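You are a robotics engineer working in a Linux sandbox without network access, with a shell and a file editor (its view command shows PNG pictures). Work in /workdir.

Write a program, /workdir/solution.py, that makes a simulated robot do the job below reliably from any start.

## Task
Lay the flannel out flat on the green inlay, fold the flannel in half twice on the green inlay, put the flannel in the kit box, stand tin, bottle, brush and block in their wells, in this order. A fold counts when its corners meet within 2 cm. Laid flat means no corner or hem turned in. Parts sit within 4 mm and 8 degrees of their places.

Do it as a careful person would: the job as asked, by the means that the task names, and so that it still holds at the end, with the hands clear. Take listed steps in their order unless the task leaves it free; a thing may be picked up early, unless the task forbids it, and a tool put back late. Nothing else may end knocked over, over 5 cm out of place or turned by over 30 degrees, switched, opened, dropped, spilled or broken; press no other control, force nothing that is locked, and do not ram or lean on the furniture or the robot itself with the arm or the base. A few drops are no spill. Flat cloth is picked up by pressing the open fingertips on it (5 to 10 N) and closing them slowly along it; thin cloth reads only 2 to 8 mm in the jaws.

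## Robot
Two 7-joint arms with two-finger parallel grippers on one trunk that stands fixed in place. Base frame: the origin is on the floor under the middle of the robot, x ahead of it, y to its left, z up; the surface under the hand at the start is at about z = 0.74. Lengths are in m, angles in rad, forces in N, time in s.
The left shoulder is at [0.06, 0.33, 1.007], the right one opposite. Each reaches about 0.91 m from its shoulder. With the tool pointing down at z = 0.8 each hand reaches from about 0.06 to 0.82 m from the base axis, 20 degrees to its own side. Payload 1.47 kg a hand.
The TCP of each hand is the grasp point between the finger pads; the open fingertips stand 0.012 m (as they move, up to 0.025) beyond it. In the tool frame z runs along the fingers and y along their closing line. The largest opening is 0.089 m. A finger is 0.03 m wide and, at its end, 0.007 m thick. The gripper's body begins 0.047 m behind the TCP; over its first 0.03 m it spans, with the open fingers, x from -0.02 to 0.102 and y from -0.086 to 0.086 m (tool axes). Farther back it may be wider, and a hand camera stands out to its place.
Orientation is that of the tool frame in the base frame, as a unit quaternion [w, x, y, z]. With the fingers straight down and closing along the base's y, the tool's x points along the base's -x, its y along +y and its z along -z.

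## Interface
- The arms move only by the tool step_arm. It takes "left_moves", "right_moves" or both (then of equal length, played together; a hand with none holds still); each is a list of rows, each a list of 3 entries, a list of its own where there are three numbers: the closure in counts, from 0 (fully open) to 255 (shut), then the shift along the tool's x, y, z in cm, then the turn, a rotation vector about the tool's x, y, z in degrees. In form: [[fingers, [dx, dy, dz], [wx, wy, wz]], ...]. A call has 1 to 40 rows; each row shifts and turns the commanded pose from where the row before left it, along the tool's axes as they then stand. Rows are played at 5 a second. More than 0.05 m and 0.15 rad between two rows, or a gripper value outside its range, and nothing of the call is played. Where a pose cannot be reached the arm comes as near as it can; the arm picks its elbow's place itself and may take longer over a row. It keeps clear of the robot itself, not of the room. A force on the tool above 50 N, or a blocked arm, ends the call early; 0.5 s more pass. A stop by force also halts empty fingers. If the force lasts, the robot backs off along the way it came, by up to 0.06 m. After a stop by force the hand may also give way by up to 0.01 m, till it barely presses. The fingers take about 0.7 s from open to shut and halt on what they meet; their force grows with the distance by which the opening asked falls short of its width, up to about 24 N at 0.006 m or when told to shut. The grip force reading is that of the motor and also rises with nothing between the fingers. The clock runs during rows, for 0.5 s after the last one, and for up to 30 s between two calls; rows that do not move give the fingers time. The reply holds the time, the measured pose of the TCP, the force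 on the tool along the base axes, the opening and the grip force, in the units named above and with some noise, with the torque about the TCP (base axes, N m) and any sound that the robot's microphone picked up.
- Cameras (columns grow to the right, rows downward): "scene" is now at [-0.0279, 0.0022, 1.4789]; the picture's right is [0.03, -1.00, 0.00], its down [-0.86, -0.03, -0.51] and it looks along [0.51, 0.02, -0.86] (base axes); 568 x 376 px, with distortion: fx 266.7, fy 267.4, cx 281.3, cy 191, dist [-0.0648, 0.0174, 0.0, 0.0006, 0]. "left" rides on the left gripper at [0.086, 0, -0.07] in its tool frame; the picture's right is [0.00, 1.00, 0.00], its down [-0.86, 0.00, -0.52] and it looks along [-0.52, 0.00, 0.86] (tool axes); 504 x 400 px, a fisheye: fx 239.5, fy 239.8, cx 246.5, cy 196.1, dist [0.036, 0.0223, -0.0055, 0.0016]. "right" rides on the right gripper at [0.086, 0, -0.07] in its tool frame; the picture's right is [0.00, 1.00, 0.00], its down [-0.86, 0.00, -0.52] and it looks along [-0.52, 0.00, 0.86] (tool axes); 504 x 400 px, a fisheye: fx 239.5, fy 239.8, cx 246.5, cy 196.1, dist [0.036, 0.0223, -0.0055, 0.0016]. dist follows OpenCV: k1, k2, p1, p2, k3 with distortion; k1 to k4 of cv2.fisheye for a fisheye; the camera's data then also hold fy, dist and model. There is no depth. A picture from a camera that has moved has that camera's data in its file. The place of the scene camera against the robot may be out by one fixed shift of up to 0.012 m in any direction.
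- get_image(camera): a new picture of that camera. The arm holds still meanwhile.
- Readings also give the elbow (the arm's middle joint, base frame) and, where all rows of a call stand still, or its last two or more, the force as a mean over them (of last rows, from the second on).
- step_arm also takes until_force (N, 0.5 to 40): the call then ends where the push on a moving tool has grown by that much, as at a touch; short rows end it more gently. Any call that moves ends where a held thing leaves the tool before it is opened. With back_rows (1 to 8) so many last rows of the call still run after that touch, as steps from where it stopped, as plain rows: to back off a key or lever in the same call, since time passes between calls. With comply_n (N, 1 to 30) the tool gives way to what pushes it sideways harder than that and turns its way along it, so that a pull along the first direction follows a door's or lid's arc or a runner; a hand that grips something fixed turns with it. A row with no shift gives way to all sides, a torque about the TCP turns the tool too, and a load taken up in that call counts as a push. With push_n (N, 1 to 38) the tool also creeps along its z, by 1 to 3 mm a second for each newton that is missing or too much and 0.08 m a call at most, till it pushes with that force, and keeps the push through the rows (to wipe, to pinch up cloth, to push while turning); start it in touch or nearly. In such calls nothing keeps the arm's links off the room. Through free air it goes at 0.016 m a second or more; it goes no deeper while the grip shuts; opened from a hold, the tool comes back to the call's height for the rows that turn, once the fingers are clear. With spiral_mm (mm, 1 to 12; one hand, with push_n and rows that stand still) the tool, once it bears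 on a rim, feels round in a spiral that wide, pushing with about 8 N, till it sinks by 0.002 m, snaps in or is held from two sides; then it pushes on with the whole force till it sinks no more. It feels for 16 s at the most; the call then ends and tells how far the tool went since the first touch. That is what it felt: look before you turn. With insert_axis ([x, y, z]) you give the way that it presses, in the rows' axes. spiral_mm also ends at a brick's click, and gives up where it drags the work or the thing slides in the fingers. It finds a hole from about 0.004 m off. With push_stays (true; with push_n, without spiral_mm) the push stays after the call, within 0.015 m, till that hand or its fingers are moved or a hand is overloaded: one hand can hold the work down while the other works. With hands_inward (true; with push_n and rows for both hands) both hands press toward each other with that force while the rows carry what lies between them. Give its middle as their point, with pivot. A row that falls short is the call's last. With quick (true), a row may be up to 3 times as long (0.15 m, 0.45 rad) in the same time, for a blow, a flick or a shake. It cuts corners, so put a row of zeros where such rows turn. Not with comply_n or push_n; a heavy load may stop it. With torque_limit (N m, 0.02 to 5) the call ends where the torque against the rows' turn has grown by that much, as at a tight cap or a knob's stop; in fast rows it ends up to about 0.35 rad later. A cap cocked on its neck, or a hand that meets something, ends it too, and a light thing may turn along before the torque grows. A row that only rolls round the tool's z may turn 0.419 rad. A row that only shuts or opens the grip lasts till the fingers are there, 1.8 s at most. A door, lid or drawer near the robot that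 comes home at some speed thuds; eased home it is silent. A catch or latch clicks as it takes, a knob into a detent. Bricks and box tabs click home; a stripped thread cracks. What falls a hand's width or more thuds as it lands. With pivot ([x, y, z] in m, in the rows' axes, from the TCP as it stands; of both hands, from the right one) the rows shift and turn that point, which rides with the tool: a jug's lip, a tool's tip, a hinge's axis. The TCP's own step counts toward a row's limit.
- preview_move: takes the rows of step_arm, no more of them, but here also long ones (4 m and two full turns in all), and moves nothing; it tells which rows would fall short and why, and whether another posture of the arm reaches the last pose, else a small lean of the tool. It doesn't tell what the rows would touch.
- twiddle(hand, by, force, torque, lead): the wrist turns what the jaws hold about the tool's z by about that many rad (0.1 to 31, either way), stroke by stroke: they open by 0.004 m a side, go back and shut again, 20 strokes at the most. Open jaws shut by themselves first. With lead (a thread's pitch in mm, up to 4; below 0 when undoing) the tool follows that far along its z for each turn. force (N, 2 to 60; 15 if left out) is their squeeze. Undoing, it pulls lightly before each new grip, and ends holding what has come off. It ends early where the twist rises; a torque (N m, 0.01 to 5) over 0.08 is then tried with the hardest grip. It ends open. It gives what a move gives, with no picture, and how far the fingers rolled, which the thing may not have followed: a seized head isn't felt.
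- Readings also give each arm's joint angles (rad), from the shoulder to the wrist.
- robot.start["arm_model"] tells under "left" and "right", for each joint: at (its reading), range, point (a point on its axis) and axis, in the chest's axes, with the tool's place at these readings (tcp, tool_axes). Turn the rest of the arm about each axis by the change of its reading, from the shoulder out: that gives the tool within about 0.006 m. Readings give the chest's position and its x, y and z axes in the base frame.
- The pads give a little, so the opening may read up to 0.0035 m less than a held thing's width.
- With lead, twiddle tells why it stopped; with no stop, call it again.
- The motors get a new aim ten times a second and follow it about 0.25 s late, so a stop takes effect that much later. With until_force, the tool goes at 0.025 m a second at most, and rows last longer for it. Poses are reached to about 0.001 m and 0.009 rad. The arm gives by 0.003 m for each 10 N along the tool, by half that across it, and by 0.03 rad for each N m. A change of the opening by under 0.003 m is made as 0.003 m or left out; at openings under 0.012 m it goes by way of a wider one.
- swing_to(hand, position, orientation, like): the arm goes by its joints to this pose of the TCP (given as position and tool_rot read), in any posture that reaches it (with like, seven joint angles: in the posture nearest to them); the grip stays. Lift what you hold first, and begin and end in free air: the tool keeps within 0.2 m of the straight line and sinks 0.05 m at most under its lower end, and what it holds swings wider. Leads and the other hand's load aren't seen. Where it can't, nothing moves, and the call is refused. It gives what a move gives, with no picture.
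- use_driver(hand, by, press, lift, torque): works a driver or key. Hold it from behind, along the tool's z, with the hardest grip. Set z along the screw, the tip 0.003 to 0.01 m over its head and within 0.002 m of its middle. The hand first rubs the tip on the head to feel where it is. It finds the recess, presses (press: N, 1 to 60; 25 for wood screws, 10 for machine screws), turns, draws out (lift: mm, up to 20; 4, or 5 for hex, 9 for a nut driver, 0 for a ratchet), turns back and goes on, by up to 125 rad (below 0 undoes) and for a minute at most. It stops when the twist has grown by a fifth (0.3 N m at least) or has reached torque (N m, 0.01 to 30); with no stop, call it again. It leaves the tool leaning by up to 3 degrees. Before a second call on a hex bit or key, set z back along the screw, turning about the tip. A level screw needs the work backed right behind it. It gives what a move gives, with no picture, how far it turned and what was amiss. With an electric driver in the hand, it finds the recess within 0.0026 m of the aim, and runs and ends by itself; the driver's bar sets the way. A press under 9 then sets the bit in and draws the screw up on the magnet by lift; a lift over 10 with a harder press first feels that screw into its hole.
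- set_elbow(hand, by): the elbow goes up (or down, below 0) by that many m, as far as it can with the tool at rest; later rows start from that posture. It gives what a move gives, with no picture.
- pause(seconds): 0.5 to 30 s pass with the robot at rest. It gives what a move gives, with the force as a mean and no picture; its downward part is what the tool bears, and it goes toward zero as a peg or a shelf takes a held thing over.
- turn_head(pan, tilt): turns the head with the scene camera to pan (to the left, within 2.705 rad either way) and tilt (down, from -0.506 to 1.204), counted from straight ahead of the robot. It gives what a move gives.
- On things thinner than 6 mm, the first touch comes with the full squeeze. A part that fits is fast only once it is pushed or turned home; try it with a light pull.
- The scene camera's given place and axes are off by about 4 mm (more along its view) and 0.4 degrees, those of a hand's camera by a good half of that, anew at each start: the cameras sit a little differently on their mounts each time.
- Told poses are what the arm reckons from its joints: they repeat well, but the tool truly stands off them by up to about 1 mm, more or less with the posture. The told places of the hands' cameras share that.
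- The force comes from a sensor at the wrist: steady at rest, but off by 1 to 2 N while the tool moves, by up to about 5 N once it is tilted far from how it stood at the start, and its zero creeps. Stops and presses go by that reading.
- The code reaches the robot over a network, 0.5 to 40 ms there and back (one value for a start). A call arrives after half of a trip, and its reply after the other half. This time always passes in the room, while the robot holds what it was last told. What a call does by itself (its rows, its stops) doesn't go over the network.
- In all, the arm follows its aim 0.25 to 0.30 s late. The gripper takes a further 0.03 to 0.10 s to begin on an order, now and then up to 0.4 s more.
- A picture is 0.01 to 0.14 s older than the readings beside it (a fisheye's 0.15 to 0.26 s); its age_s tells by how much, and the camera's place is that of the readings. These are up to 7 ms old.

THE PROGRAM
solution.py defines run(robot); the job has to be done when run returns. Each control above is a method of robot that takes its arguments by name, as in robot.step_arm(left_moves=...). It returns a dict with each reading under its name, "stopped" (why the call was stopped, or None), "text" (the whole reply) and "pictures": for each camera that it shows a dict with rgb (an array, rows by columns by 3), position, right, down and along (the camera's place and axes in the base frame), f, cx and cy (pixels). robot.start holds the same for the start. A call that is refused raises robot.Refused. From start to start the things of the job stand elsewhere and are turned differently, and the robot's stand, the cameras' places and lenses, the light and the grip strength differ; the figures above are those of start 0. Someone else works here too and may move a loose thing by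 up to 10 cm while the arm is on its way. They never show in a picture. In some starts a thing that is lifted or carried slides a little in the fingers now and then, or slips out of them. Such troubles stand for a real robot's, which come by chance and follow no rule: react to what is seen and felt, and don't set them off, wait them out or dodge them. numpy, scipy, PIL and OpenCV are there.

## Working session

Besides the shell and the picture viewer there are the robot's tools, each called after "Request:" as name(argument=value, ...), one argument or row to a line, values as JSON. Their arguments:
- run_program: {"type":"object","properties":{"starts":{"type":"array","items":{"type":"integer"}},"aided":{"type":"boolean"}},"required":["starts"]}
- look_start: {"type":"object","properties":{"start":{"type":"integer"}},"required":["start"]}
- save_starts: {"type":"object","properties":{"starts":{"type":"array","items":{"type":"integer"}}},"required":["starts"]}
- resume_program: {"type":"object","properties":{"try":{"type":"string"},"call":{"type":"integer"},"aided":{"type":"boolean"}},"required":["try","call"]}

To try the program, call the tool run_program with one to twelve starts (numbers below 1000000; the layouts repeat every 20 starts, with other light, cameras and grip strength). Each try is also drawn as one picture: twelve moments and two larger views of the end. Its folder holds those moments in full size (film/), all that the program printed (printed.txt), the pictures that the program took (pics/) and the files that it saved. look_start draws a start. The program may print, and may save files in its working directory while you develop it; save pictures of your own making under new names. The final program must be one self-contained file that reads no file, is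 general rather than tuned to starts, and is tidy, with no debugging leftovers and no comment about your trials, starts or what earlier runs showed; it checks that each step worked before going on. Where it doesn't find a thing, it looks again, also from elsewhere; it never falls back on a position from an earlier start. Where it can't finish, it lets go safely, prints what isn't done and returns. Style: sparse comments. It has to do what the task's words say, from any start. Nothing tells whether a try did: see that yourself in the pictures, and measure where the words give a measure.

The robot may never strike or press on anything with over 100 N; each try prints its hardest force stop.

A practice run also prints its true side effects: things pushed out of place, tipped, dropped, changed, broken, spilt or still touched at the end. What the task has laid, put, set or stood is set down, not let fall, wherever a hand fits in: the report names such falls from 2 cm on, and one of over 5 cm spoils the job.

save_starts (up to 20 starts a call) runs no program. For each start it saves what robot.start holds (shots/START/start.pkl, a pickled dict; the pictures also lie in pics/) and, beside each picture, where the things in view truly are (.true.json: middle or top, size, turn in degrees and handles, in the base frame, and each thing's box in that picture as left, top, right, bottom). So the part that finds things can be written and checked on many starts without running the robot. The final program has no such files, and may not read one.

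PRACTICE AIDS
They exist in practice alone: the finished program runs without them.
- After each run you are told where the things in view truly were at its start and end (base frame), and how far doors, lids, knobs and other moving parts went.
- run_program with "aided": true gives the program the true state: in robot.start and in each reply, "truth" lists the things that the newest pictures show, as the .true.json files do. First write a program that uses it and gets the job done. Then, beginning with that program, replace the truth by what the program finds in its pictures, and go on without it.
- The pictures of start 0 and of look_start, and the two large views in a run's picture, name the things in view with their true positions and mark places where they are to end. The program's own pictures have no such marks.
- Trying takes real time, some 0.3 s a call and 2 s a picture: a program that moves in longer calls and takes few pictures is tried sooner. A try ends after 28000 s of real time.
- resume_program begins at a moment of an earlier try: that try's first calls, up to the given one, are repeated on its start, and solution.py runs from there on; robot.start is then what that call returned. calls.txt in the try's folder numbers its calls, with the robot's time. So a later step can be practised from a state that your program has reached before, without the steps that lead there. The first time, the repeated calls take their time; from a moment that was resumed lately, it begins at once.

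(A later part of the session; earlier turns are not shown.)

```bash
cd /workdir; cat src/40_table.py src/50_cloth.py src/72_scene.py
```

```text
WALL_MARGIN = 0.012


class Grid:
    """A plan view of the table: cell (i, j) lies at origin + cell * (i, j)."""

    def __init__(self, low, high, cell):
        self.origin, self.cell = np.array(low[:2], float), cell
        self.shape = tuple(np.ceil((np.array(high[:2]) - self.origin) / cell).astype(int))
        self.xy = self.world(np.stack(np.indices(self.shape), -1))

    def world(self, ij):
        return self.origin + self.cell * np.asarray(ij, float)

    def index(self, xy):
        return (np.asarray(xy)[..., :2] - self.origin) / self.cell

    def warp(self, cam, image, z, fill=0.0):
        px = cam.project(np.dstack([self.xy, np.full(self.shape, z)])).astype(np.float32)
        return cv2.remap(image.astype(np.float32), px[..., 0], px[..., 1], cv2.INTER_LINEAR,
                         borderMode=cv2.BORDER_CONSTANT, borderValue=(fill,) * 4)

    def read(self, plan, xy):
        ij = self.index(xy)
        return ndimage.map_coordinates(plan.astype(np.float32), np.moveaxis(ij, -1, 0), order=1)

    def outline(self, mask):
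        found, _ = cv2.findContours(mask.astype(np.uint8), cv2.RETR_EXTERNAL, cv2.CHAIN_APPROX_NONE)
        return self.world(max(found, key=cv2.contourArea)[:, 0, ::-1])


def disc(radius):
    r = int(np.ceil(radius))
    return (np.hypot(*np.mgrid[-r:r + 1, -r:r + 1]) <= radius + 0.01).astype(np.uint8)


def grow(mask, radius):
    return cv2.dilate(mask.astype(np.uint8), disc(radius)) > 0


def shrink(mask, radius):
    return cv2.erode(mask.astype(np.uint8), disc(radius)) > 0


def largest(mask):
    labels, n = ndimage.label(mask)
    if n == 0:
        return mask
    return labels == 1 + np.argmax(np.bincount(labels.ravel())[1:])


def tints(cam, balance=(0.0, 0.0), blur=0.7):
    """Per pixel: log red/green and log blue/green less a camera's cast, and the brightness."""
    rgb = cv2.GaussianBlur(cam.rgb.astype(np.float32), (0, 0), blur)
    logs = np.log(rgb + 4)
    return logs[..., 0] - logs[..., 1] - balance[0], logs[..., 2] - logs[..., 1] - balance[1], rgb.max(-1)


def own_gripper(cam, p, R, opening):
    """The pixels of a hand camera that its gripper or the lens' rim may cover."""
    rows, cols = np.indices((cam.h, cam.w))
    hidden = np.uint8((np.hypot(cols - cam.c[0], rows - cam.c[1]) > 1.1 * cam.f[0]) | (rows - cam.c[1] > 138))
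    profile = np.array([(0, 0.001), (0.009, 0.001), (0, -0.055), (0.03, -0.045), (0.06, -0.06)])
    profile += (opening / 2 - 0.0007, fingertip(opening))
    for side in (-1, 1):
        finger = np.array([(x, side * y, z) for x in (-0.016, 0.016) for y, z in profile])
        cv2.fillConvexPoly(hidden, cv2.convexHull(np.int32(np.round(cam.project(p + finger @ R.T)))), 1)
    return hidden > 0


class Table:
    """The table top with the green inlay, and each camera's colour cast measured on the inlay."""

    def __init__(self, rig):
        self.rig = rig
        self.z = 0.74
        rig.ceiling = self.z + 0.1
        self.balance = {}
        self.mount = {}

    def weigh(self, cam, camera):
        red, blue, value = tints(cam, blur=2.0)
        usable = (value > 50) & ~cam.hidden
        if camera in HANDS:
            xy = cam.on_plane(np.moveaxis(np.indices((cam.h, cam.w))[::-1], 0, -1), self.z)[..., :2]
            usable &= np.all((xy > self.low) & (xy < self.high), -1)
        if usable.sum() > 3000:
            green = largest(usable & (red < np.percentile(red[usable], 2) + 0.06))
            self.balance[camera] = (float(np.median(red[green])), float(np.median(blue[green])))

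    def read(self, cam, camera):
        cam.mounted(self.mount.get(camera, np.zeros(6)))
        cam.hidden = np.zeros((cam.h, cam.w), bool)
        if camera in HANDS:
            cam.hidden = own_gripper(cam, self.rig.place(camera), self.rig.axes(camera), self.rig.width(camera))
        if camera not in self.balance:
            self.weigh(cam, camera)
        cam.cast = self.balance.get(camera, self.balance['scene'])
        cam.red, cam.blue, cam.value = tints(cam, cam.cast)
        wood = np.hypot(cam.red - 0.45, cam.blue + 0.29) < 0.06
        green = (np.hypot(cam.red, cam.blue) < 0.06) & ~cam.hidden
        cam.level = cam.value / np.median(np.r_[cam.value[wood], 1.25 * cam.value[green], 160.0])
        return cam

    def look(self, camera):
        return self.read(self.rig.look(camera), camera)

    def on_inlay(self, xy, margin=0.0):
        return bool(np.all(xy[:2] > self.low + margin) and np.all(xy[:2] < self.high - margin))

    def vantage(self, hand, xy, height, heading, lean=13.0):
        """The pose that puts a hand's camera at a height over a place."""
        eye = at(xy + 0.1 * height * toward(heading), self.z + height)
        return self.rig.reach(hand, lambda R: eye - R @ EYE, heading, lean * toward(heading))

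    def parking(self, hand):
        side = SIDES[hand]
        p = at((max(self.mid[0] - 0.1, 0.4), self.mid[1] - 0.04 + side * 0.35), self.z + 0.25)
        return self.rig.reach(hand, lambda R: p, side * 30.0)

    def park(self, *hands):
        return self.rig.fly({h: [(*self.parking(h), 0.04)] for h in hands or HANDS})

    def view(self, hand, xy, height, heading, lean=13.0, opening=0.0887):
        """A picture of a place from a hand's camera, or None if the hand can't get there."""
        try:
            pose = self.vantage(hand, xy, height, heading, lean)
        except Unreachable:
            return None
        return self.look(hand) if self.rig.fly({hand: [(*pose, opening)]}) else None

    def survey(self, cam):
        """Find the inlay and the table's right end, where the wall stands, in a scene picture."""
        grid = Grid((0.1, -1.0), (1.2, 0.8), 0.004)
        green = grid.warp(cam, (np.abs(cam.red) < 0.09) & (np.abs(cam.blue) < 0.1) & (cam.value > 40), self.z) > 0.5
        green = largest(grow(shrink(green, 2), 2))
        if green.sum() * grid.cell ** 2 < 0.08:
            return False
        points = grid.xy[green]
        low, high = points.min(0), points.max(0)
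        if np.any(high - low < 0.42) or np.any(high - low > 0.56):
            return False
        self.low, self.high, self.mid = low, high, (low + high) / 2
        wood = grid.warp(cam, (cam.red > 0.3) & (cam.blue < -0.14), self.z) > 0.5
        wood = grow(shrink(wood, 2), 2)[np.abs(grid.xy[:, 0, 0] - self.mid[0]) < 0.24]
        self.rig.wall = float(np.percentile(grid.xy[0, wood[wood.any(1)].argmax(1), 1], 20)) + WALL_MARGIN
        self.grid = Grid((self.low[0] - 0.06, self.rig.wall), self.high + (0.12, 0.2), 0.002)
        return True

    def find(self):
        """Survey the table from the start's picture, or else with the hands aside and the head turned about."""
        cam = Cam(self.rig.now['pictures']['scene'])
        for pan, tilt in ((0.2, 1.0), (-0.15, 0.9), (0.45, 0.9), (0.0, 0.75), (0.0, 1.2)):
            if self.survey(self.read(cam, 'scene')):
                return
            self.balance.clear()
            for hand in HANDS:
                self.rig.fly({hand: [(np.array([0.33, 0.36 * SIDES[hand], self.z + 0.3]), aim(0))]})
            self.rig.call('turn_head', pan=pan, tilt=tilt)
            cam = self.rig.look('scene')
        raise Trouble('the green inlay is not to be seen')

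    def border(self, cam):
        """Pixels on the inlay's border, and the side that each lies on: near, right, far, left."""
        offsets = np.arange(-0.035, 0.0351, 0.0005)
        rgb = (cam.rgb / 255.0) ** 2.2
        warmth = rgb[..., 0] - rgb[..., 1] * np.exp(2.2 * cam.cast[0])
        pixels, sides = [], []
        for side in range(4):
            axis, out = side % 2, np.eye(3)[side % 2] * (1 if side > 1 else -1)
            run = np.arange(self.low[1 - axis] + 0.03, self.high[1 - axis] - 0.03, 0.006)
            spots = np.full((len(run), 3), self.z)
            spots[:, axis], spots[:, 1 - axis] = (self.high if side > 1 else self.low)[axis], run
            lines = spots[:, None] + offsets[:, None] * out
            red, warm, hidden = cam.sample(cam.red, lines), cam.sample(warmth, lines), cam.sample(cam.hidden, lines, 1.0)
            for line, tint, level, unseen in zip(lines, red, warm, hidden):
                i = int(np.argmax(tint > 0.22))
                if not 14 <= i < len(offsets) - 16 or unseen[i - 14:i + 16].any():
                    continue
                if np.abs(tint[i - 14:i - 8]).max() < 0.1 and tint[i + 8:i + 16].min() > 0.34:
                    low, high = level[i - 12:i - 8].mean(), level[i + 8:i + 12].mean()
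                    share = np.clip((level[i - 8:i + 9] - low) / (high - low), -0.1, 1.1)
                    pixels.append(cam.project(line[i + 8] - out * 0.0005 * (share.sum() - 0.5)))
                    sides.append(side)
        return np.reshape(pixels, (-1, 2)), np.array(sides, int)

    def fit_mounts(self, cams):
        """The hand cameras' mount errors under which the inlay's border is one rectangle in all pictures."""
        seen = [(HANDS.index(hand), cam, *self.border(cam)) for hand, cam in cams]
        seen = [(k, cam, cam.rays(px) @ cam.rot, sides) for k, cam, px, sides in seen if len(sides) > 10]
        scale = np.r_[[0.002] * 3, [0.004] * 3]
        rough = np.r_[self.low - self.mid, self.high - self.mid, 0.0]

        def misfit(v):
            parts = [v[:12], (v[12:] - rough) / 0.02]
            for k, cam, rays, sides in seen:
                cam.mounted(v[6 * k:6 * k + 6] * scale)
                d = rays @ cam.rot.T
                distance = (self.z - cam.pos[2]) / d[:, 2]
                xy = ((cam.pos + d * distance[:, None])[:, :2] - self.mid) @ turn(UP * v[16])[:2, :2]
                off = xy[np.arange(len(sides)), sides % 2] - v[12:16][sides]
                parts.append(off * -d[:, 2] / (0.002 * distance + 0.0004))
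            return np.concatenate(parts)

        best = optimize.least_squares(misfit, np.r_[np.zeros(12), rough], loss='soft_l1').x
        self.mount.update(left=best[:6] * scale, right=best[6:12] * scale)
        self.rig.wall += (best[13] + best[15]) / 2
        self.low, self.high = self.mid + best[12:14], self.mid + best[14:16]
        self.mid = (self.low + self.high) / 2

    def calibrate(self):
        cams = []
        self.park()
        for hand in HANDS:
            middle, corner = self.mid + (-0.05, SIDES[hand] * 0.06), self.mid + (-0.2, SIDES[hand] * 0.19)
            az = self.rig.azimuth(hand, corner)
            views = [(middle, 0.42, 0), (middle, 0.42, -90), *[(corner, 0.23, az + a) for a in (-140, -50, 45, 135)],
                     (middle, 0.42, 90)]
            cams += [(hand, cam) for cam in (self.view(hand, *view) for view in views) if cam]
            self.park(hand)
        self.fit_mounts(cams)


SIDE = 0.312


class Shape:
    """The flannel's silhouette on the table, with its pointed places."""

    def __init__(self, grid, mask):
        self.grid, self.mask = grid, mask
        self.area = mask.sum() * grid.cell ** 2
        self.mid = grid.xy[mask].mean(0)
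        line = ndimage.gaussian_filter1d(grid.outline(mask), 1.0, axis=0, mode='wrap')
        if np.sum(line[:, 0] * np.roll(line[:, 1], -1) - line[:, 1] * np.roll(line[:, 0], -1)) < 0:
            line = line[::-1]
        arc = np.r_[0, np.cumsum(np.linalg.norm(np.diff(line, axis=0, append=line[:1]), axis=1))]
        even = np.arange(0, arc[-1], 0.002)
        self.line = np.stack([np.interp(even, arc, np.r_[c, c[0]]) for c in line.T], -1)

    def cover(self, xy, radius):
        offsets = self.grid.cell * (np.argwhere(disc(radius / self.grid.cell)) - np.ceil(radius / self.grid.cell))
        return float(self.grid.read(self.mask, xy + offsets).mean())

    def nearest(self, xy):
        return self.line[np.argmin(np.linalg.norm(self.line - xy, axis=1))]

    def tips(self, widest=140):
        """Convex vertices as (place, inward direction, angle)."""
        a, b = np.roll(self.line, 11, 0) - self.line, np.roll(self.line, -11, 0) - self.line
        angle = np.degrees(np.arctan2(b[:, 0] * a[:, 1] - b[:, 1] * a[:, 0], np.sum(a * b, 1))) % 360
        peaks = np.flatnonzero((angle == ndimage.minimum_filter1d(angle, 19, mode='wrap')) & (angle < widest))
        return [(self.line[i], unit(unit(a[i]) + unit(b[i])), angle[i]) for i in peaks]

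    def bulge(self, a, b):
        """How far the outline strays from the straight line between two of its points."""
        i, j = sorted(np.argmin(np.linalg.norm(self.line - end, axis=1)) for end in (a, b))
        off = np.abs((self.line - a) @ across(unit(b - a)))
        return min(off[i:j + 1].max(), np.r_[off[j:], off[:i + 1]].max())

    def pinch_near(self, xy, closing, opening, share=0.6):
        """The pinch nearest to a place at which both fingertips stand on cloth."""
        steps = np.arange(-0.06, 0.0601, 0.002)
        spots = xy + np.stack(np.meshgrid(steps, steps), -1).reshape(-1, 2)
        pad = np.array([u * across(closing) + v * closing for u in np.linspace(-0.014, 0.014, 8) for v in (-0.002, 0.002)])
        stand = [self.grid.read(self.mask, spots[:, None] + pad + s * (opening / 2 + 0.003) * closing).mean(1)
                 for s in (-1, 1)]
        cost = np.linalg.norm(spots - xy, axis=1) + 0.3 * np.maximum(share - np.minimum(*stand), 0)
        return spots[np.argmin(cost)]


class Quad:
    """The four-sided figure that fits a silhouette, with its corners counterclockwise."""

    def __init__(self, shape):
        line = np.roll(shape.line, -np.argmax(np.linalg.norm(shape.line - shape.mid, axis=1)), 0)
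        opposite = np.argmax(np.linalg.norm(line - line[0], axis=1))
        off = (line - line[0]) @ across(line[opposite] - line[0])
        ends = [0, np.argmin(off[:opposite]), opposite, opposite + np.argmax(off[opposite:]), len(line)]
        edges = []
        for i, j in zip(ends, ends[1:]):
            part = line[np.linspace(0.9 * i + 0.1 * j, 0.1 * i + 0.9 * j, 60).astype(int) % len(line)]
            normal = np.linalg.svd(part - part.mean(0))[2][1]
            edges.append(np.r_[normal, normal @ part.mean(0)])
        pairs = np.stack([np.roll(edges, 1, 0), edges], 1)
        self.corners = np.array([np.linalg.lstsq(pair[:, :2], pair[:, 2], rcond=None)[0] for pair in pairs])
        following = np.roll(self.corners, -1, 0)
        self.mid, self.middles = self.corners.mean(0), (self.corners + following) / 2
        self.sides = np.linalg.norm(following - self.corners, axis=1)
        self.diagonals = np.linalg.norm(self.corners[:2] - self.corners[2:], axis=1)
        ways = (following - self.corners) / self.sides[:, None]
        self.outward = np.array([unit(way) for way in np.roll(ways, 1, 0) - ways])
        self.gaps = np.array([np.linalg.norm(line - corner, axis=1).min() for corner in self.corners])
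        self.blunt = self.gaps.max()
        self.stray = np.abs(line @ np.array(edges)[:, :2].T - np.array(edges)[:, 2]).min(1).max()

    def shifts(self, side):
        """The shortest moves that take the corners to those of a square."""
        spokes = (self.corners - self.mid) @ (1, 1j)
        turns = 1j ** np.arange(4)
        moves = side / np.sqrt(2) * turns * np.exp(1j * np.angle(np.sum(spokes / turns))) - spokes
        return np.c_[moves.real, moves.imag]

    def corner_at(self, xy):
        return int(np.argmin(np.linalg.norm(self.corners - xy, axis=1)))

    def facing(self, direction):
        """The number of the side that faces most toward a direction."""
        return int(np.argmax([unit(middle - self.mid) @ direction for middle in self.middles]))


def cloth_plan(table, cam, height=0.003):
    """Plan views of where a picture shows the flannel, and of where it can tell."""
    grid, z = table.grid, table.z + height
    sure = (cam.blue < -0.52) & (cam.red > 0.2) & (cam.red < 0.56) & (cam.value > 25) & ~cam.hidden
    likely = (cam.red > 0.19) & (cam.blue < -0.2) & (cam.value > 12) & ~cam.hidden
    sure, likely = (grid.warp(cam, image, z) > 0.5 for image in (sure, likely))
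    on_inlay = np.all((grid.xy > table.low + 0.006) & (grid.xy < table.high - 0.006), -1)
    sure = largest(grow(shrink(sure, 1), 2)) & sure
    mask = sure | (likely & on_inlay & grow(sure, 5))
    mask = ndimage.binary_fill_holes(shrink(grow(mask, 1.5), 1.5))
    return largest(mask), grid.warp(cam, cam.hidden, z, 1.0) < 0.5
class Scene:
    """What is known of the box and the four things, kept up by the right hand's camera."""

    LOOKOUTS = [(-0.02, -0.36, 0.42, 0), (0.12, -0.2, 0.32, 30), (0.1, -0.46, 0.32, 0), (-0.12, -0.2, 0.34, 60),
                (0.02, 0.0, 0.34, 30), (-0.1, -0.45, 0.34, 90), (0.05, 0.12, 0.3, 60), (0.2, -0.34, 0.26, 0)]

    def __init__(self, table):
        self.table, self.rig = table, table.rig
        self.box = None
        self.things = {}
        self.stowed = []

    def survey(self, wanted=()):
        """Look over the table, from more and more places until the box and the wanted things show."""
        cams, box, things = [], None, {}
        for dx, dy, height, heading in self.LOOKOUTS:
            cam = self.table.view('right', self.table.mid + (dx, dy), height, heading)
            if cam is None:
                continue
            cams.append(cam)
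            box = box or self.spot_box(cam)
            if len(cams) < 3:
                continue
            for kind in KINDS:
                if kind.name not in things and kind.name not in self.stowed:
                    thing = locate(self.table, cams, kind)
                    if thing:
                        things[kind.name] = thing
            if box and all(name in things for name in wanted):
                break
        if box is None:
            raise Trouble('the kit box is not to be seen')
        self.box, self.things = box, things

    def find_box(self):
        """Check from above that the box stands where it stood, else look for it anew."""
        self.table.park('left')
        cam = self.table.view('right', self.box.mid, 0.3, self.rig.azimuth('right', self.box.mid))
        box = cam and self.spot_box(cam)
        if box and norm(box.mid - self.box.mid) < 0.01:
            self.box = box
        else:
            self.survey()

    def spot_box(self, cam):
        box = Box.search(self.table, cam)
        return box if box and box.refine(cam, self.empty_wells()) else None

    def empty_wells(self):
        return [name for name in Box.WELLS if name not in self.stowed]

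    def around(self, xy):
        """Close pictures of a place from three sides."""
        cams = []
        azimuth = self.rig.azimuth('right', xy)
        offsets = [-115, 0, 115]
        if wrap(aim_of(self.rig.axes('right'))[0] - azimuth) > 0:
            offsets.reverse()
        for offset in offsets:
            heading = azimuth + offset
            p = at(xy + 0.025 * toward(heading), self.table.z + 0.125)
            try:
                pose = self.rig.reach('right', lambda R: p, heading)
            except Unreachable:
                continue
            if self.rig.fly({'right': [(*pose, 0.0887)]}):
                cams.append(self.table.look('right'))
        return cams

    def inspect(self, kind):
        """A thing's pose from close by."""
        for _ in range(4):
            known = self.things.get(kind.name)
            if known:
                thing = locate(self.table, self.around(known.mid[:2]), kind, known.mid)
                if thing:
                    self.things[kind.name] = thing
                    if norm(thing.mid - known.mid) < 0.03:
                        return thing
                    continue
            self.survey([kind.name])
        raise Trouble('the %s is not to be found' % kind.name)

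    def study_box(self, *wells):
        """Fit the box from close pictures around some of its wells, and give the pictures."""
        for _ in range(3):
            spot = np.mean([self.box.well(name) for name in wells], 0)
            cams = self.around(spot)
            fits = [Box(self.box.mid, self.box.yaw, self.box.z) for _ in cams]
            fits = [box for box, cam in zip(fits, cams) if box.refine(cam, self.empty_wells())]
            if len(fits) >= 2 and np.ptp([box.well(wells[-1]) for box in fits], axis=0).max() < 0.005:
                self.box = Box(np.mean([box.mid for box in fits], 0), np.mean([box.yaw for box in fits]), self.box.z)
                return cams
            if fits and not self.empty_wells():
                return cams
            self.survey()
        raise Trouble('the wells are not to be seen')

    def seat(self, kind, yaw=0.0):
        """A thing's pose when it stands in its well."""
        z = self.table.z + Box.FLOOR + kind.length / 2
        return Thing(kind, at(self.box.well(kind.name), z), spin(self.box.yaw + yaw))

    def in_well(self, thing):
        off = thing.mid - self.seat(thing.kind).mid
        return thing.match > 0.45 and norm(off[:2]) < 0.008 and abs(off[2]) < 0.007 and thing.tilt < 9

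    def is_seated(self, kind, cams):
        seat = self.seat(kind.sunk(Box.INSERT - Box.FLOOR))
        return self.in_well(seat.fitted([Peep(cam, seat.kind, seat.mid, 0.002) for cam in cams], 10, 0.1))

    def distance(self, points, skip=None):
        """From points to the box and to the things that stand about."""
        things = [thing for name, thing in self.things.items() if name != skip]
        things += [self.seat(kind) for kind in KINDS if kind.name in self.stowed]
        return np.min([solid.distance(points) for solid in [self.box, *things]], 0)

    def clearance(self, hand, q, opening, skip=None, held=None):
        """The least gap from an arm, and from what it holds, to the things on the table and to the table."""
        p, R = self.rig.chain[hand].frames(q)[:2]
        points, radii = (part[2:] for part in self.rig.balls(hand, q, opening))
        gap = np.min(points[:, 2] - radii) - self.table.z
        fingers = finger_balls(opening)
        fine = np.vstack([fingers, [(0.102, y, -0.047, 0.002) for y in (-0.025, 0.025)]])
        if held:
            skin = held.kind.skin @ held.axes.T + held.mid
            fine = np.vstack([fine, np.c_[skin, np.zeros(len(skin))]])
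            gap = min(gap, np.min((p + skin @ R.T)[:, 2]) - self.table.z)
        points, radii = np.vstack([points, p + fine[:, :3] @ R.T]), np.r_[radii, fine[:, 3]]
        return min(gap, np.min(self.distance(points, skip) - radii))
```

```bash
cd /workdir; cat dev/h2.py dev/harness.py; for s in 22 29 27; do echo == $s; grep -nE "SURVEY|INSPECT|PLAN|PICK|CARRY|INSERT|SEATED|BOX|TROUBLE|Trouble" runs/047_start$s/log.txt | cut -c1-220 | tail -32; done
```

```text
FULL={'tin':'polish tin','bottle':'cleaner bottle','brush':'round brush','block':'buffing block'}
def cmp(th):
    x=th and true(FULL[th.kind.name])
    return th and (th.kind.name,np.round(th.mid,4).tolist(),'tilt %.1f match %.2f'%(th.tilt,th.match),x and ('err',np.round((th.mid-x['centre'])*1e3,1).tolist(),x['tilt']))
def wrapm(cls,name,after,tag=None):
    f=getattr(cls,name)
    def g(self,*a,**k):
        if tag: STATE['tag']=tag
        r=f(self,*a,**k); after(self,r,*a); return r
    setattr(cls,name,g)
wrapm(Scene,'survey',lambda s,r,*a:log('SURVEY',s.box.mid,s.box.yaw,*[cmp(t) for t in s.things.values()]),'survey')
wrapm(Scene,'inspect',lambda s,r,*a:log('INSPECT',cmp(r)),'insp')
wrapm(Scene,'study_box',lambda s,r,*a:log('BOX',s.box.mid.round(4).tolist(),s.box.yaw,true('kit box') and true('kit box')['centre']),'box')
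wrapm(Scene,'is_seated',lambda s,r,k,c:log('SEATED',r,k.name,s.box.well(k.name).round(4).tolist(),true(FULL[k.name])))
for nm in('seat','stand','lay'): wrapm(Stower,'plan_'+nm,lambda s,r,th,nm=nm:log('PLAN',nm,r and (np.round(th.held_from(*r[0]).axis,2).tolist(),np.round(r[1].mid,3).tolist(),round(aim_of(r[0][1])[0]))))
wrapm(Stower,'pick',lambda s,r,*a:log('PICK',r),'pre')
wrapm(Stower,'carry',lambda s,r,*a:log('CARRY',r))
wrapm(Stower,'insert',lambda s,r,*a:log('INSERT',r))
def cloth_obstacle(t,cam):
    m=cloth_plan(t,cam)[0]; g=t.grid; d=(ndimage.distance_transform_edt(~m)*g.cell).astype(np.float32); f=Scene.distance
    def distance(self,points,skip=None):
        ij=np.clip(np.round(g.index(points)).astype(int),0,np.array(g.shape)-1)
        return np.minimum(f(self,points,skip),np.hypot(d[ij[...,0],ij[...,1]],np.maximum(points[...,2]-0.77,0))+0.02)
    Scene.distance=distance

import time, pickle, os
LOG=open('log.txt','w')
def log(*a):
    print(*[np.round(x,3).tolist() if isinstance(x,np.ndarray) else (round(x,4) if isinstance(x,float) else x) for x in a],file=LOG,flush=True)
SIG={0: [0.3876, 0.0573, 1.0599, 0.3857, -0.2556, 1.0872], 1: [0.3799, 0.0943, 1.0846, 0.4148, -0.2048, 1.0568], 2: [0.4628, -0.0019, 1.0597, 0.3746, -0.272, 1.0838], 3: [0.4435, 0.131, 0.9928, 0.4373, -0.3595, 1.0657], 4: [0.5456, 0.023, 1.0247, 0.4425, -0.3324, 1.0427], 5: [0.458, 0.0667, 1.0228, 0.4466, -0.4063, 1.0471], 6: [0.459, 0.1976, 1.0661, 0.4168, -0.201, 1.0218], 7: [0.4353, 0.1566, 1.0369, 0.4126, -0.2095, 1.0839], 8: [0.5431, 0.2445, 0.9837, 0.4229, -0.1883, 1.0356], 9: [0.4124, 0.2106, 1.0703, 0.4273, -0.1774, 1.0203], 10: [0.4446, 0.128, 1.0173, 0.4519, -0.3261, 0.9855], 11: [0.3824, 0.0851, 1.0727, 0.4457, -0.3304, 0.9954], 12: [0.382, 0.0863, 1.0654, 0.4189, -0.1965, 1.0215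], 13: [0.4242, 0.1855, 1.0547, 0.4494, -0.2082, 0.9867], 14: [0.4311, 0.1686, 1.0001, 0.5445, -0.2361, 0.9974], 15: [0.4528, 0.096, 1.0515, 0.4699, -0.4212, 1.0164], 16: [0.3804, 0.0925, 1.0735, 0.4689, -0.2561, 1.003], 17: [0.3783, 0.1026, 1.0764, 0.4141, -0.206, 1.0503], 18: [0.445, 0.1275, 1.0225, 0.4028, -0.2274, 1.0442], 19: [0.4343, 0.158, 0.996, 0.4686, -0.256, 0.9996]}
def layout(robot):
    v=np.array(robot.start['left_position']+robot.start['right_position'])
    return min(SIG,key=lambda k:np.linalg.norm(v-SIG[k]))
STATE={'n':0,'truth':None,'tag':'','t0':time.time()}
_call=Rig.call
def call(self,name,**k):
    t=time.time(); STATE['n']+=1
    try: r=_call(self,name,**k)
    except self.robot.Refused as e:
        log('#',STATE['n'],name,'REFUSED',e); raise
    if r.get('truth'): STATE['truth']=r['truth']
    extra=[l for l in r['text'].split('head pan')[-1].split('\n')[1:] if not l.startswith('stopped')] if 'head pan' in r['text'] else ''
    hs=[h for h in HANDS if h+'_moves' in k or k.get('hand')==h]
    log('#',STATE['n'],name,k.get('camera',''),'t=%s'%r.get('t'),'(%.0f)'%(time.time()-t),(r.get('stopped') or '')[:110],extra or '',
        *['%s %s F%s w%s/%s'%(h[0],r[h+'_position'],r[h+'_force'],r[h+'_gripper_width'],r[h+'_finger_force']) for h in hs if h+'_position' in r])
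    if name=='get_image':
        pickle.dump({'pic':r['pictures'][k['camera']],'cam':k['camera'],'truth':r.get('truth'),'last':{a:b for a,b in self.now.items() if a not in('pictures','arm_model')}},open('p%03d_%s.pkl'%(STATE['n'],STATE['tag'] or k['camera']),'wb'))
    return r
Rig.call=call
_play=Rig.play
def play(self,poses,**k):
    why=_play(self,poses,**k)
    off={h:norm(self.place(h)-p[-1][0]) for h,p in poses.items()}
    if not why and max(off.values())>0.004 and not k.get('push_n'): log('   SHORT',{h:round(v,3) for h,v in off.items()},[l for l in self.now['text'].split('\n') if not l.startswith(('left_','right_','chest','head','t:'))],*[self.joints(h) for h in off])
    return why
Rig.play=play
def true(name,top=False):
    for x in STATE['truth'] or []:
        if x['name']==name and (name!='kit box' or ('top' in x)==top): return x
def corners(say=True):
    f=true('flannel')
    if f and say: log('   TRUE cloth',f['own_corners'],f['lies_open'],f['top_z'],{k:v for k,v in f.items() if k not in('own_corners','lies_open','top_z','name','corners','centre')})
    return f and np.array(f['own_corners'])
def snap(rig,cam,tag):
    STATE['tag']=tag; c=rig.look(cam); STATE['tag']=''; return c
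def boot(robot,n):
    "rig and table at a resumed moment of start n"
    s=pickle.load(open('/workdir/shots/%d/start.pkl'%n,'rb'))
    robot.start.setdefault('arm_model',s['arm_model'])
    if 'left_position' not in robot.start: robot.start.update(robot.pause(seconds=0.5))
    rig=Rig(robot); t=Table(rig); t.survey(t.read(Cam(s['pictures']['scene']),'scene')); STATE['truth']=robot.start.get('truth'); return rig,t
def save_state(scene):
    t=scene.table
    pickle.dump({'table':{k:v for k,v in t.__dict__.items() if k not in('rig','grid')},'wall':t.rig.wall,'box':(scene.box.mid,scene.box.yaw,scene.box.z),'things':[(x.kind.name,x.mid,x.axes) for x in scene.things.values()]},open('state.pkl','wb'))
def boot2(robot,run):
    n=int(run.split('start')[-1])%20
    rig,t=boot(robot,n); s=pickle.load(open('/workdir/runs/%s/state.pkl'%run,'rb')); t.__dict__.update(s['table']); rig.wall=s['wall']
    sc=Scene(t); sc.box=Box(*s['box']); K={k.name:k for k in KINDS}; sc.things={n:Thing(K[n],m,a) for n,m,a in s['things']}
    return rig,t,sc
def variant():
    "next number from a counter shared by parallel tries"
    for k in range(100):
        try: os.mkdir('/workdir/state/v%d'%k); return k
        except FileExistsError: pass
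== 22
38:SURVEY [0.425, -0.313] 270.5354 ('tin', [0.6209, -0.3536, 0.7646], 'tilt 2.0 match 0.81', ('err', [-0.1, 1.4, 1.6], 0)) ('bottle', [0.6169, -0.4704, 0.7505], 'tilt 96.6 match 0.90', ('err', [0.9, 0.6, -0.5], 90)) ('br
356:NOTE trouble Trouble('time')
369:SURVEY [0.425, -0.313] 270.5298 ('tin', [0.6223, -0.3532, 0.7628], 'tilt 3.0 match 0.80', ('err', [1.3, 1.8, -0.2], 0)) ('bottle', [0.6172, -0.4715, 0.7488], 'tilt 96.8 match 0.88', ('err', [1.2, -0.5, -2.2], 90)) ('
376:BOX [0.4242, -0.3128] 270.4623 [0.424, -0.314, 0.755]
383:INSPECT ('tin', [0.6208, -0.354, 0.762], 'tilt 0.7 match 0.87', ('err', [-0.2, 1.0, -1.0], 0))
384:PLAN 0 ([-0.0, -0.0, -1.0], [0.521, -0.246, 0.766], 1)
390:PICK True
392:CARRY True
396:INSERT True
405:BOX [0.4235, -0.3125] 270.7151 [0.423, -0.314, 0.755]
406:SEATED True tin [0.5197, -0.2453] {'name': 'polish tin', 'centre': [0.52, -0.246, 0.765], 'size': [0.045, 0.045, 0.034], 'yaw': -23.0, 'tilt': 0, 'foot_top_z': [0.748, 0.782]}
413:INSPECT ('bottle', [0.6164, -0.4705, 0.7511], 'tilt 91.1 match 0.92', ('err', [0.4, 0.5, 0.1], 90))
414:PLAN 0 None
415:PLAN lay None
== 29
41:SURVEY [0.449, -0.158] 192.591 ('tin', [0.6571, -0.2899, 0.7639], 'tilt 20.3 match 0.69', ('err', [0.1, 2.1, 1.9], 15)) ('bottle', [0.7144, -0.0593, 0.7551], 'tilt 91.9 match 0.93', ('err', [0.4, -0.3, 4.1], 90)) ('br
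454:NOTE trouble Trouble('time')
467:SURVEY [0.39, -0.195] 191.8076 ('tin', [0.6572, -0.2907, 0.7639], 'tilt 20.0 match 0.72', ('err', [0.2, 1.3, 1.9], 15)) ('bottle', [0.7151, -0.0594, 0.7542], 'tilt 92.3 match 0.90', ('err', [1.1, -0.4, 3.2], 90)) ('b
474:BOX [0.3906, -0.1952] 191.7439 [0.39, -0.194, 0.755]
481:INSPECT ('tin', [0.6569, -0.2923, 0.7629], 'tilt 15.6 match 0.86', ('err', [-0.1, -0.3, 0.9], 15))
482:PLAN 0 None
483:PLAN lay None
== 27
473:PICK True
475:CARRY True
485:INSPECT ('bottle', [0.5702, 0.0912, 0.7506], 'tilt 91.2 match 0.99', ('err', [1.2, 0.2, -0.4], 90))
486:PLAN 0 None
487:PLAN stand ([0.94, -0.0, -0.34], [0.57, 0.091, 0.776], 3)
488:PLAN lay ([1.0, -0.0, -0.0], [0.57, 0.091, 0.751], 0)
494:PICK True
496:CARRY True
506:INSPECT ('bottle', [0.5699, 0.0913, 0.7501], 'tilt 90.8 match 0.99', ('err', [1.9, 0.3, -0.9], 90))
507:PLAN 0 None
508:PLAN stand ([0.94, -0.0, -0.34], [0.57, 0.091, 0.776], 3)
509:PLAN lay ([1.0, -0.0, -0.0], [0.57, 0.091, 0.751], 0)
515:PICK True
517:CARRY True
527:INSPECT ('bottle', [0.5692, 0.0909, 0.751], 'tilt 90.8 match 0.99', ('err', [1.2, -0.1, 0.0], 90))
528:PLAN 0 None
529:PLAN stand ([0.94, -0.0, -0.34], [0.57, 0.091, 0.776], 3)
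530:PLAN lay ([1.0, -0.0, -0.0], [0.57, 0.091, 0.751], 0)
536:PICK True
538:CARRY True
548:INSPECT ('bottle', [0.5699, 0.0908, 0.7505], 'tilt 90.9 match 0.99', ('err', [1.9, -0.2, -0.5], 90))
549:PLAN 0 None
550:PLAN stand ([0.94, -0.0, -0.34], [0.57, 0.091, 0.776], 3)
551:PLAN lay ([1.0, -0.0, -0.0], [0.57, 0.091, 0.751], 0)
557:PICK True
559:CARRY True
569:INSPECT ('bottle', [0.5699, 0.0909, 0.7508], 'tilt 90.7 match 0.99', ('err', [1.9, -0.1, -0.2], 90))
570:PLAN 0 None
571:PLAN stand ([0.94, -0.0, -0.34], [0.57, 0.091, 0.776], 3)
572:PLAN lay ([1.0, -0.0, -0.0], [0.57, 0.091, 0.751], 0)
578:PICK True
580:CARRY True
```

```bash
cd /workdir; for s in 38 36; do echo == $s; grep -nE "SURVEY|INSPECT|PLAN|PICK|CARRY|INSERT|SEATED|BOX|TROUBLE|Trouble" runs/047_start$s/log.txt | cut -c1-220 | tail -42; done; cat src/70_things.py | sed -n 1,80p
```

```text
== 38
532:CARRY False
541:BOX [0.3868, -0.2121] 279.2314 [0.387, -0.211, 0.755]
556:INSPECT ('bottle', [0.7641, -0.0116, 0.7519], 'tilt 90.9 match 0.96', ('err', [-0.9, -0.6, 0.9], 90))
557:PLAN 0 None
558:PLAN stand ([0.94, -0.0, -0.34], [0.569, 0.01, 0.776], 3)
559:PLAN lay ([0.97, -0.0, 0.26], [0.569, 0.01, 0.751], -33)
566:PICK False
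573:INSPECT ('bottle', [0.764, -0.0122, 0.7504], 'tilt 91.1 match 0.96', ('err', [-1.0, -1.2, -0.6], 90))
574:PLAN 1 None
575:PLAN stand ([0.94, 0.0, -0.34], [0.569, 0.01, 0.776], 3)
576:PLAN lay ([0.97, 0.0, 0.26], [0.569, 0.01, 0.751], -33)
583:PICK False
590:INSPECT ('bottle', [0.764, -0.0118, 0.7511], 'tilt 91.3 match 0.96', ('err', [-1.0, -0.8, 0.1], 90))
591:PLAN 2 None
592:PLAN stand ([0.94, 0.0, -0.34], [0.569, 0.01, 0.776], 3)
593:PLAN lay ([0.97, 0.0, 0.26], [0.569, 0.01, 0.751], -33)
600:PICK False
607:INSPECT ('bottle', [0.7639, -0.0119, 0.7513], 'tilt 91.2 match 0.96', ('err', [-1.1, -0.9, 0.3], 90))
608:PLAN 3 None
609:PLAN stand ([0.94, 0.0, -0.34], [0.569, 0.01, 0.776], 3)
610:PLAN lay ([0.97, 0.0, 0.26], [0.569, 0.01, 0.751], -33)
617:PICK False
624:INSPECT ('bottle', [0.764, -0.0118, 0.7512], 'tilt 91.1 match 0.95', ('err', [-1.0, -0.8, 0.2], 90))
625:PLAN 4 None
626:PLAN stand ([0.94, 0.0, -0.34], [0.569, 0.01, 0.776], 3)
627:PLAN lay ([0.97, 0.0, 0.26], [0.569, 0.01, 0.751], -33)
634:PICK False
641:INSPECT ('bottle', [0.7639, -0.0118, 0.7516], 'tilt 91.2 match 0.96', ('err', [-1.1, -0.8, 0.6], 90))
642:PLAN 5 None
643:PLAN stand ([0.94, 0.0, -0.34], [0.569, 0.01, 0.776], 3)
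644:PLAN lay ([0.97, 0.0, 0.26], [0.569, 0.01, 0.751], -33)
651:PICK False
658:INSPECT ('bottle', [0.7638, -0.0122, 0.7515], 'tilt 91.2 match 0.96', ('err', [-1.2, -1.2, 0.5], 90))
659:PLAN 6 None
660:PLAN stand ([0.94, 0.0, -0.34], [0.569, 0.01, 0.776], 3)
661:PLAN lay ([0.97, 0.0, 0.26], [0.569, 0.01, 0.751], -33)
668:PICK False
675:INSPECT ('bottle', [0.7638, -0.0117, 0.7517], 'tilt 91.2 match 0.95', ('err', [-1.2, -0.7, 0.7], 90))
676:PLAN 7 None
677:PLAN stand ([0.94, -0.0, -0.34], [0.569, 0.01, 0.776], 3)
678:PLAN lay ([0.97, -0.0, 0.26], [0.569, 0.01, 0.751], -33)
685:PICK False
== 36
538:PLAN stand None
539:PLAN stand None
540:PLAN stand None
541:PLAN stand ([0.94, 0.0, -0.34], [0.67, 0.012, 0.77], 120)
542:PLAN lay ([0.97, 0.0, 0.26], [0.67, 0.012, 0.752], 3)
549:PICK False
556:INSPECT ('block', [0.7883, -0.1201, 0.7529], 'tilt 89.8 match 0.95', ('err', [0.3, -0.1, 0.9], 90))
557:PLAN 6 None
558:PLAN stand None
559:PLAN stand None
560:PLAN stand None
561:PLAN stand None
562:PLAN stand ([0.94, -0.0, -0.34], [0.67, 0.012, 0.77], 120)
563:PLAN lay ([0.97, -0.0, 0.26], [0.67, 0.012, 0.752], 3)
570:PICK False
577:INSPECT ('block', [0.7883, -0.12, 0.7531], 'tilt 89.7 match 0.96', ('err', [0.3, -0.0, 1.1], 90))
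578:PLAN 7 None
579:PLAN stand None
580:PLAN stand None
581:PLAN stand None
582:PLAN stand None
583:PLAN stand ([0.94, -0.0, -0.34], [0.67, 0.012, 0.77], 120)
584:PLAN lay ([0.97, -0.0, 0.26], [0.67, 0.012, 0.752], 3)
591:PICK False
598:INSPECT ('block', [0.7881, -0.1201, 0.7529], 'tilt 89.8 match 0.95', ('err', [0.1, -0.1, 0.9], 90))
599:PLAN 8 None
600:PLAN stand None
601:PLAN stand None
602:PLAN stand None
603:PLAN stand None
604:PLAN stand ([0.94, -0.0, -0.34], [0.67, 0.012, 0.77], 120)
605:PLAN lay ([0.97, 0.0, 0.26], [0.67, 0.012, 0.752], 3)
612:PICK False
619:INSPECT ('block', [0.7882, -0.12, 0.7531], 'tilt 89.7 match 0.95', ('err', [0.2, -0.0, 1.1], 90))
620:PLAN 9 None
621:PLAN stand None
622:PLAN stand None
623:PLAN stand None
624:PLAN stand None
625:PLAN stand ([0.94, 0.0, -0.34], [0.67, 0.012, 0.77], 120)
626:PLAN lay ([0.97, 0.0, 0.26], [0.67, 0.012, 0.752], 3)
633:PICK False
def lathe(*rings):
    return np.array([at(radius * toward(a), z) for radius, z in rings for a in range(0, 360, 15)])


def colour(cam, name):
    """How much each pixel looks like a part's colour, from 0 to 1."""
    red, blue = cam.red, cam.blue
    if name == 'label':
        tests = ramp(blue - red, 0.1, 0.5), ramp(blue, 0.12, 0.3)
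    elif name == 'lid':
        bright = ramp(blue, 0.0, 0.08), ramp(red, 0.36, 0.26), ramp(cam.level, 0.5, 0.7), ramp(red, -0.15, -0.05)
        tests = [np.maximum(np.minimum.reduce(bright), colour(cam, 'label'))]
    elif name == 'teal':
        tests = ramp(red, -0.1, -0.5), ramp(blue, 0.35, 0.2)
    elif name == 'white or teal':
        bright = np.maximum(ramp(cam.level, 0.42, 0.62), ramp(red, -0.1, -0.3))
        not_green = np.maximum(ramp(np.abs(red), 0.04, 0.13), ramp(cam.level, 0.95, 1.15))
        tests = ramp(blue, -0.2, -0.03), ramp(blue, 0.35, 0.2), ramp(red, 0.45, 0.3), bright, not_green
    elif name == 'handle':
        tests = ramp(red, 0.45, 0.54), ramp(blue, -0.31, -0.44), ramp(blue, -0.8, -0.65)
    elif name == 'bristle':
        tests = ramp(blue, -0.21, -0.14), ramp(blue, 0.02, -0.04), ramp(red, 0.08, 0.17), ramp(red, 0.43, 0.33)
    else:
        tests = ramp(red, 0.25, 0.5), ramp(blue, -0.16, 0.06)
    return np.minimum.reduce(tests) * ~cam.hidden


class Kind:
    """One of the four things: its size, the height of the fingertips on it, and its convex parts by colour."""

    def __init__(self, name, width, length, hold, key, parts):
        self.name, self.width, self.length, self.hold, self.key, self.parts = name, width, length, hold, key, parts
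        self.square = name == 'block'
        radius = width / 2 * (1.4 if self.square else 1.0)
        self.skin = lathe(*[(radius, z * length) for z in (-0.5, -0.17, 0.17, 0.5)])[::2]

    def sunk(self, depth):
        """The part of it that shows above a well."""
        parts = [(name, np.maximum(vertices, (-1, -1, depth - self.length / 2))) for name, vertices in self.parts]
        return Kind(self.name, self.width, self.length, self.hold, self.key, parts)


KINDS = [
    Kind('tin', 0.044, 0.034, 0.022, 'label', [('lid', lathe((0.022, 0.0162), (0.022, 0.017)))]),
    Kind('bottle', 0.022, 0.072, 0.036, 'teal', [
        ('white or teal', lathe((0.011, -0.036), (0.011, 0.017), (0.008, 0.023))),
        ('teal', lathe((0.008, 0.023), (0.008, 0.036)))]),
    Kind('brush', 0.034, 0.054, 0.024, 'handle', [
        ('handle', lathe((0.017, -0.027), (0.017, 0.009), (0.014, 0.013))),
        ('bristle', lathe((0.013, 0.013), (0.0135, 0.027)))]),
    Kind('block', 0.025, 0.06, 0.03, 'pink', [('pink', (np.argwhere(np.ones((2, 2, 2))) - 0.5) * (0.025, 0.025, 0.06))])]
NAMES = [kind.name for kind in KINDS]


class Peep:
    """A square-on cut of a picture around a place, measured in metres at that place."""

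    def __init__(self, cam, kind, spot, cell):
        self.eye, self.range, self.soft = cam.pos, norm(spot - cam.pos), 1.5 * cell
        along = unit(spot - cam.pos)
        right = unit(np.cross(cam.rot[:, 1], along))
        self.rot = np.array([right, np.cross(along, right), along]).T
        steps = np.arange(-0.07, 0.07, cell)
        uv = np.stack(np.meshgrid(steps, steps), -1)
        points = spot + uv @ self.rot[:, :2].T
        shown = ~grow(cam.sample(cam.hidden, points, 1.0) > 0, 1)
        blur = 0.6 * cell / self.range * cam.f[0]
        self.maps = np.array([cam.sample(cv2.GaussianBlur(colour(cam, name), (0, 0), blur), points)[shown]
                              for name, _ in kind.parts])
        self.uv = uv[shown]

    def keep(self, which):
        self.uv, self.maps = self.uv[which], self.maps[:, which]

    def outside(self, vertices):
        q = (vertices - self.eye) @ self.rot
        flat = q[:, :2] / q[:, 2:] * self.range
        hull = flat[cv2.convexHull(np.float32(flat * 1000), returnPoints=False)[:, 0]]
        normals = (np.roll(hull, -1, 0) - hull) @ [[0, -1], [1, 0]]
        normals /= np.linalg.norm(normals, axis=1, keepdims=True) + 1e-12
```

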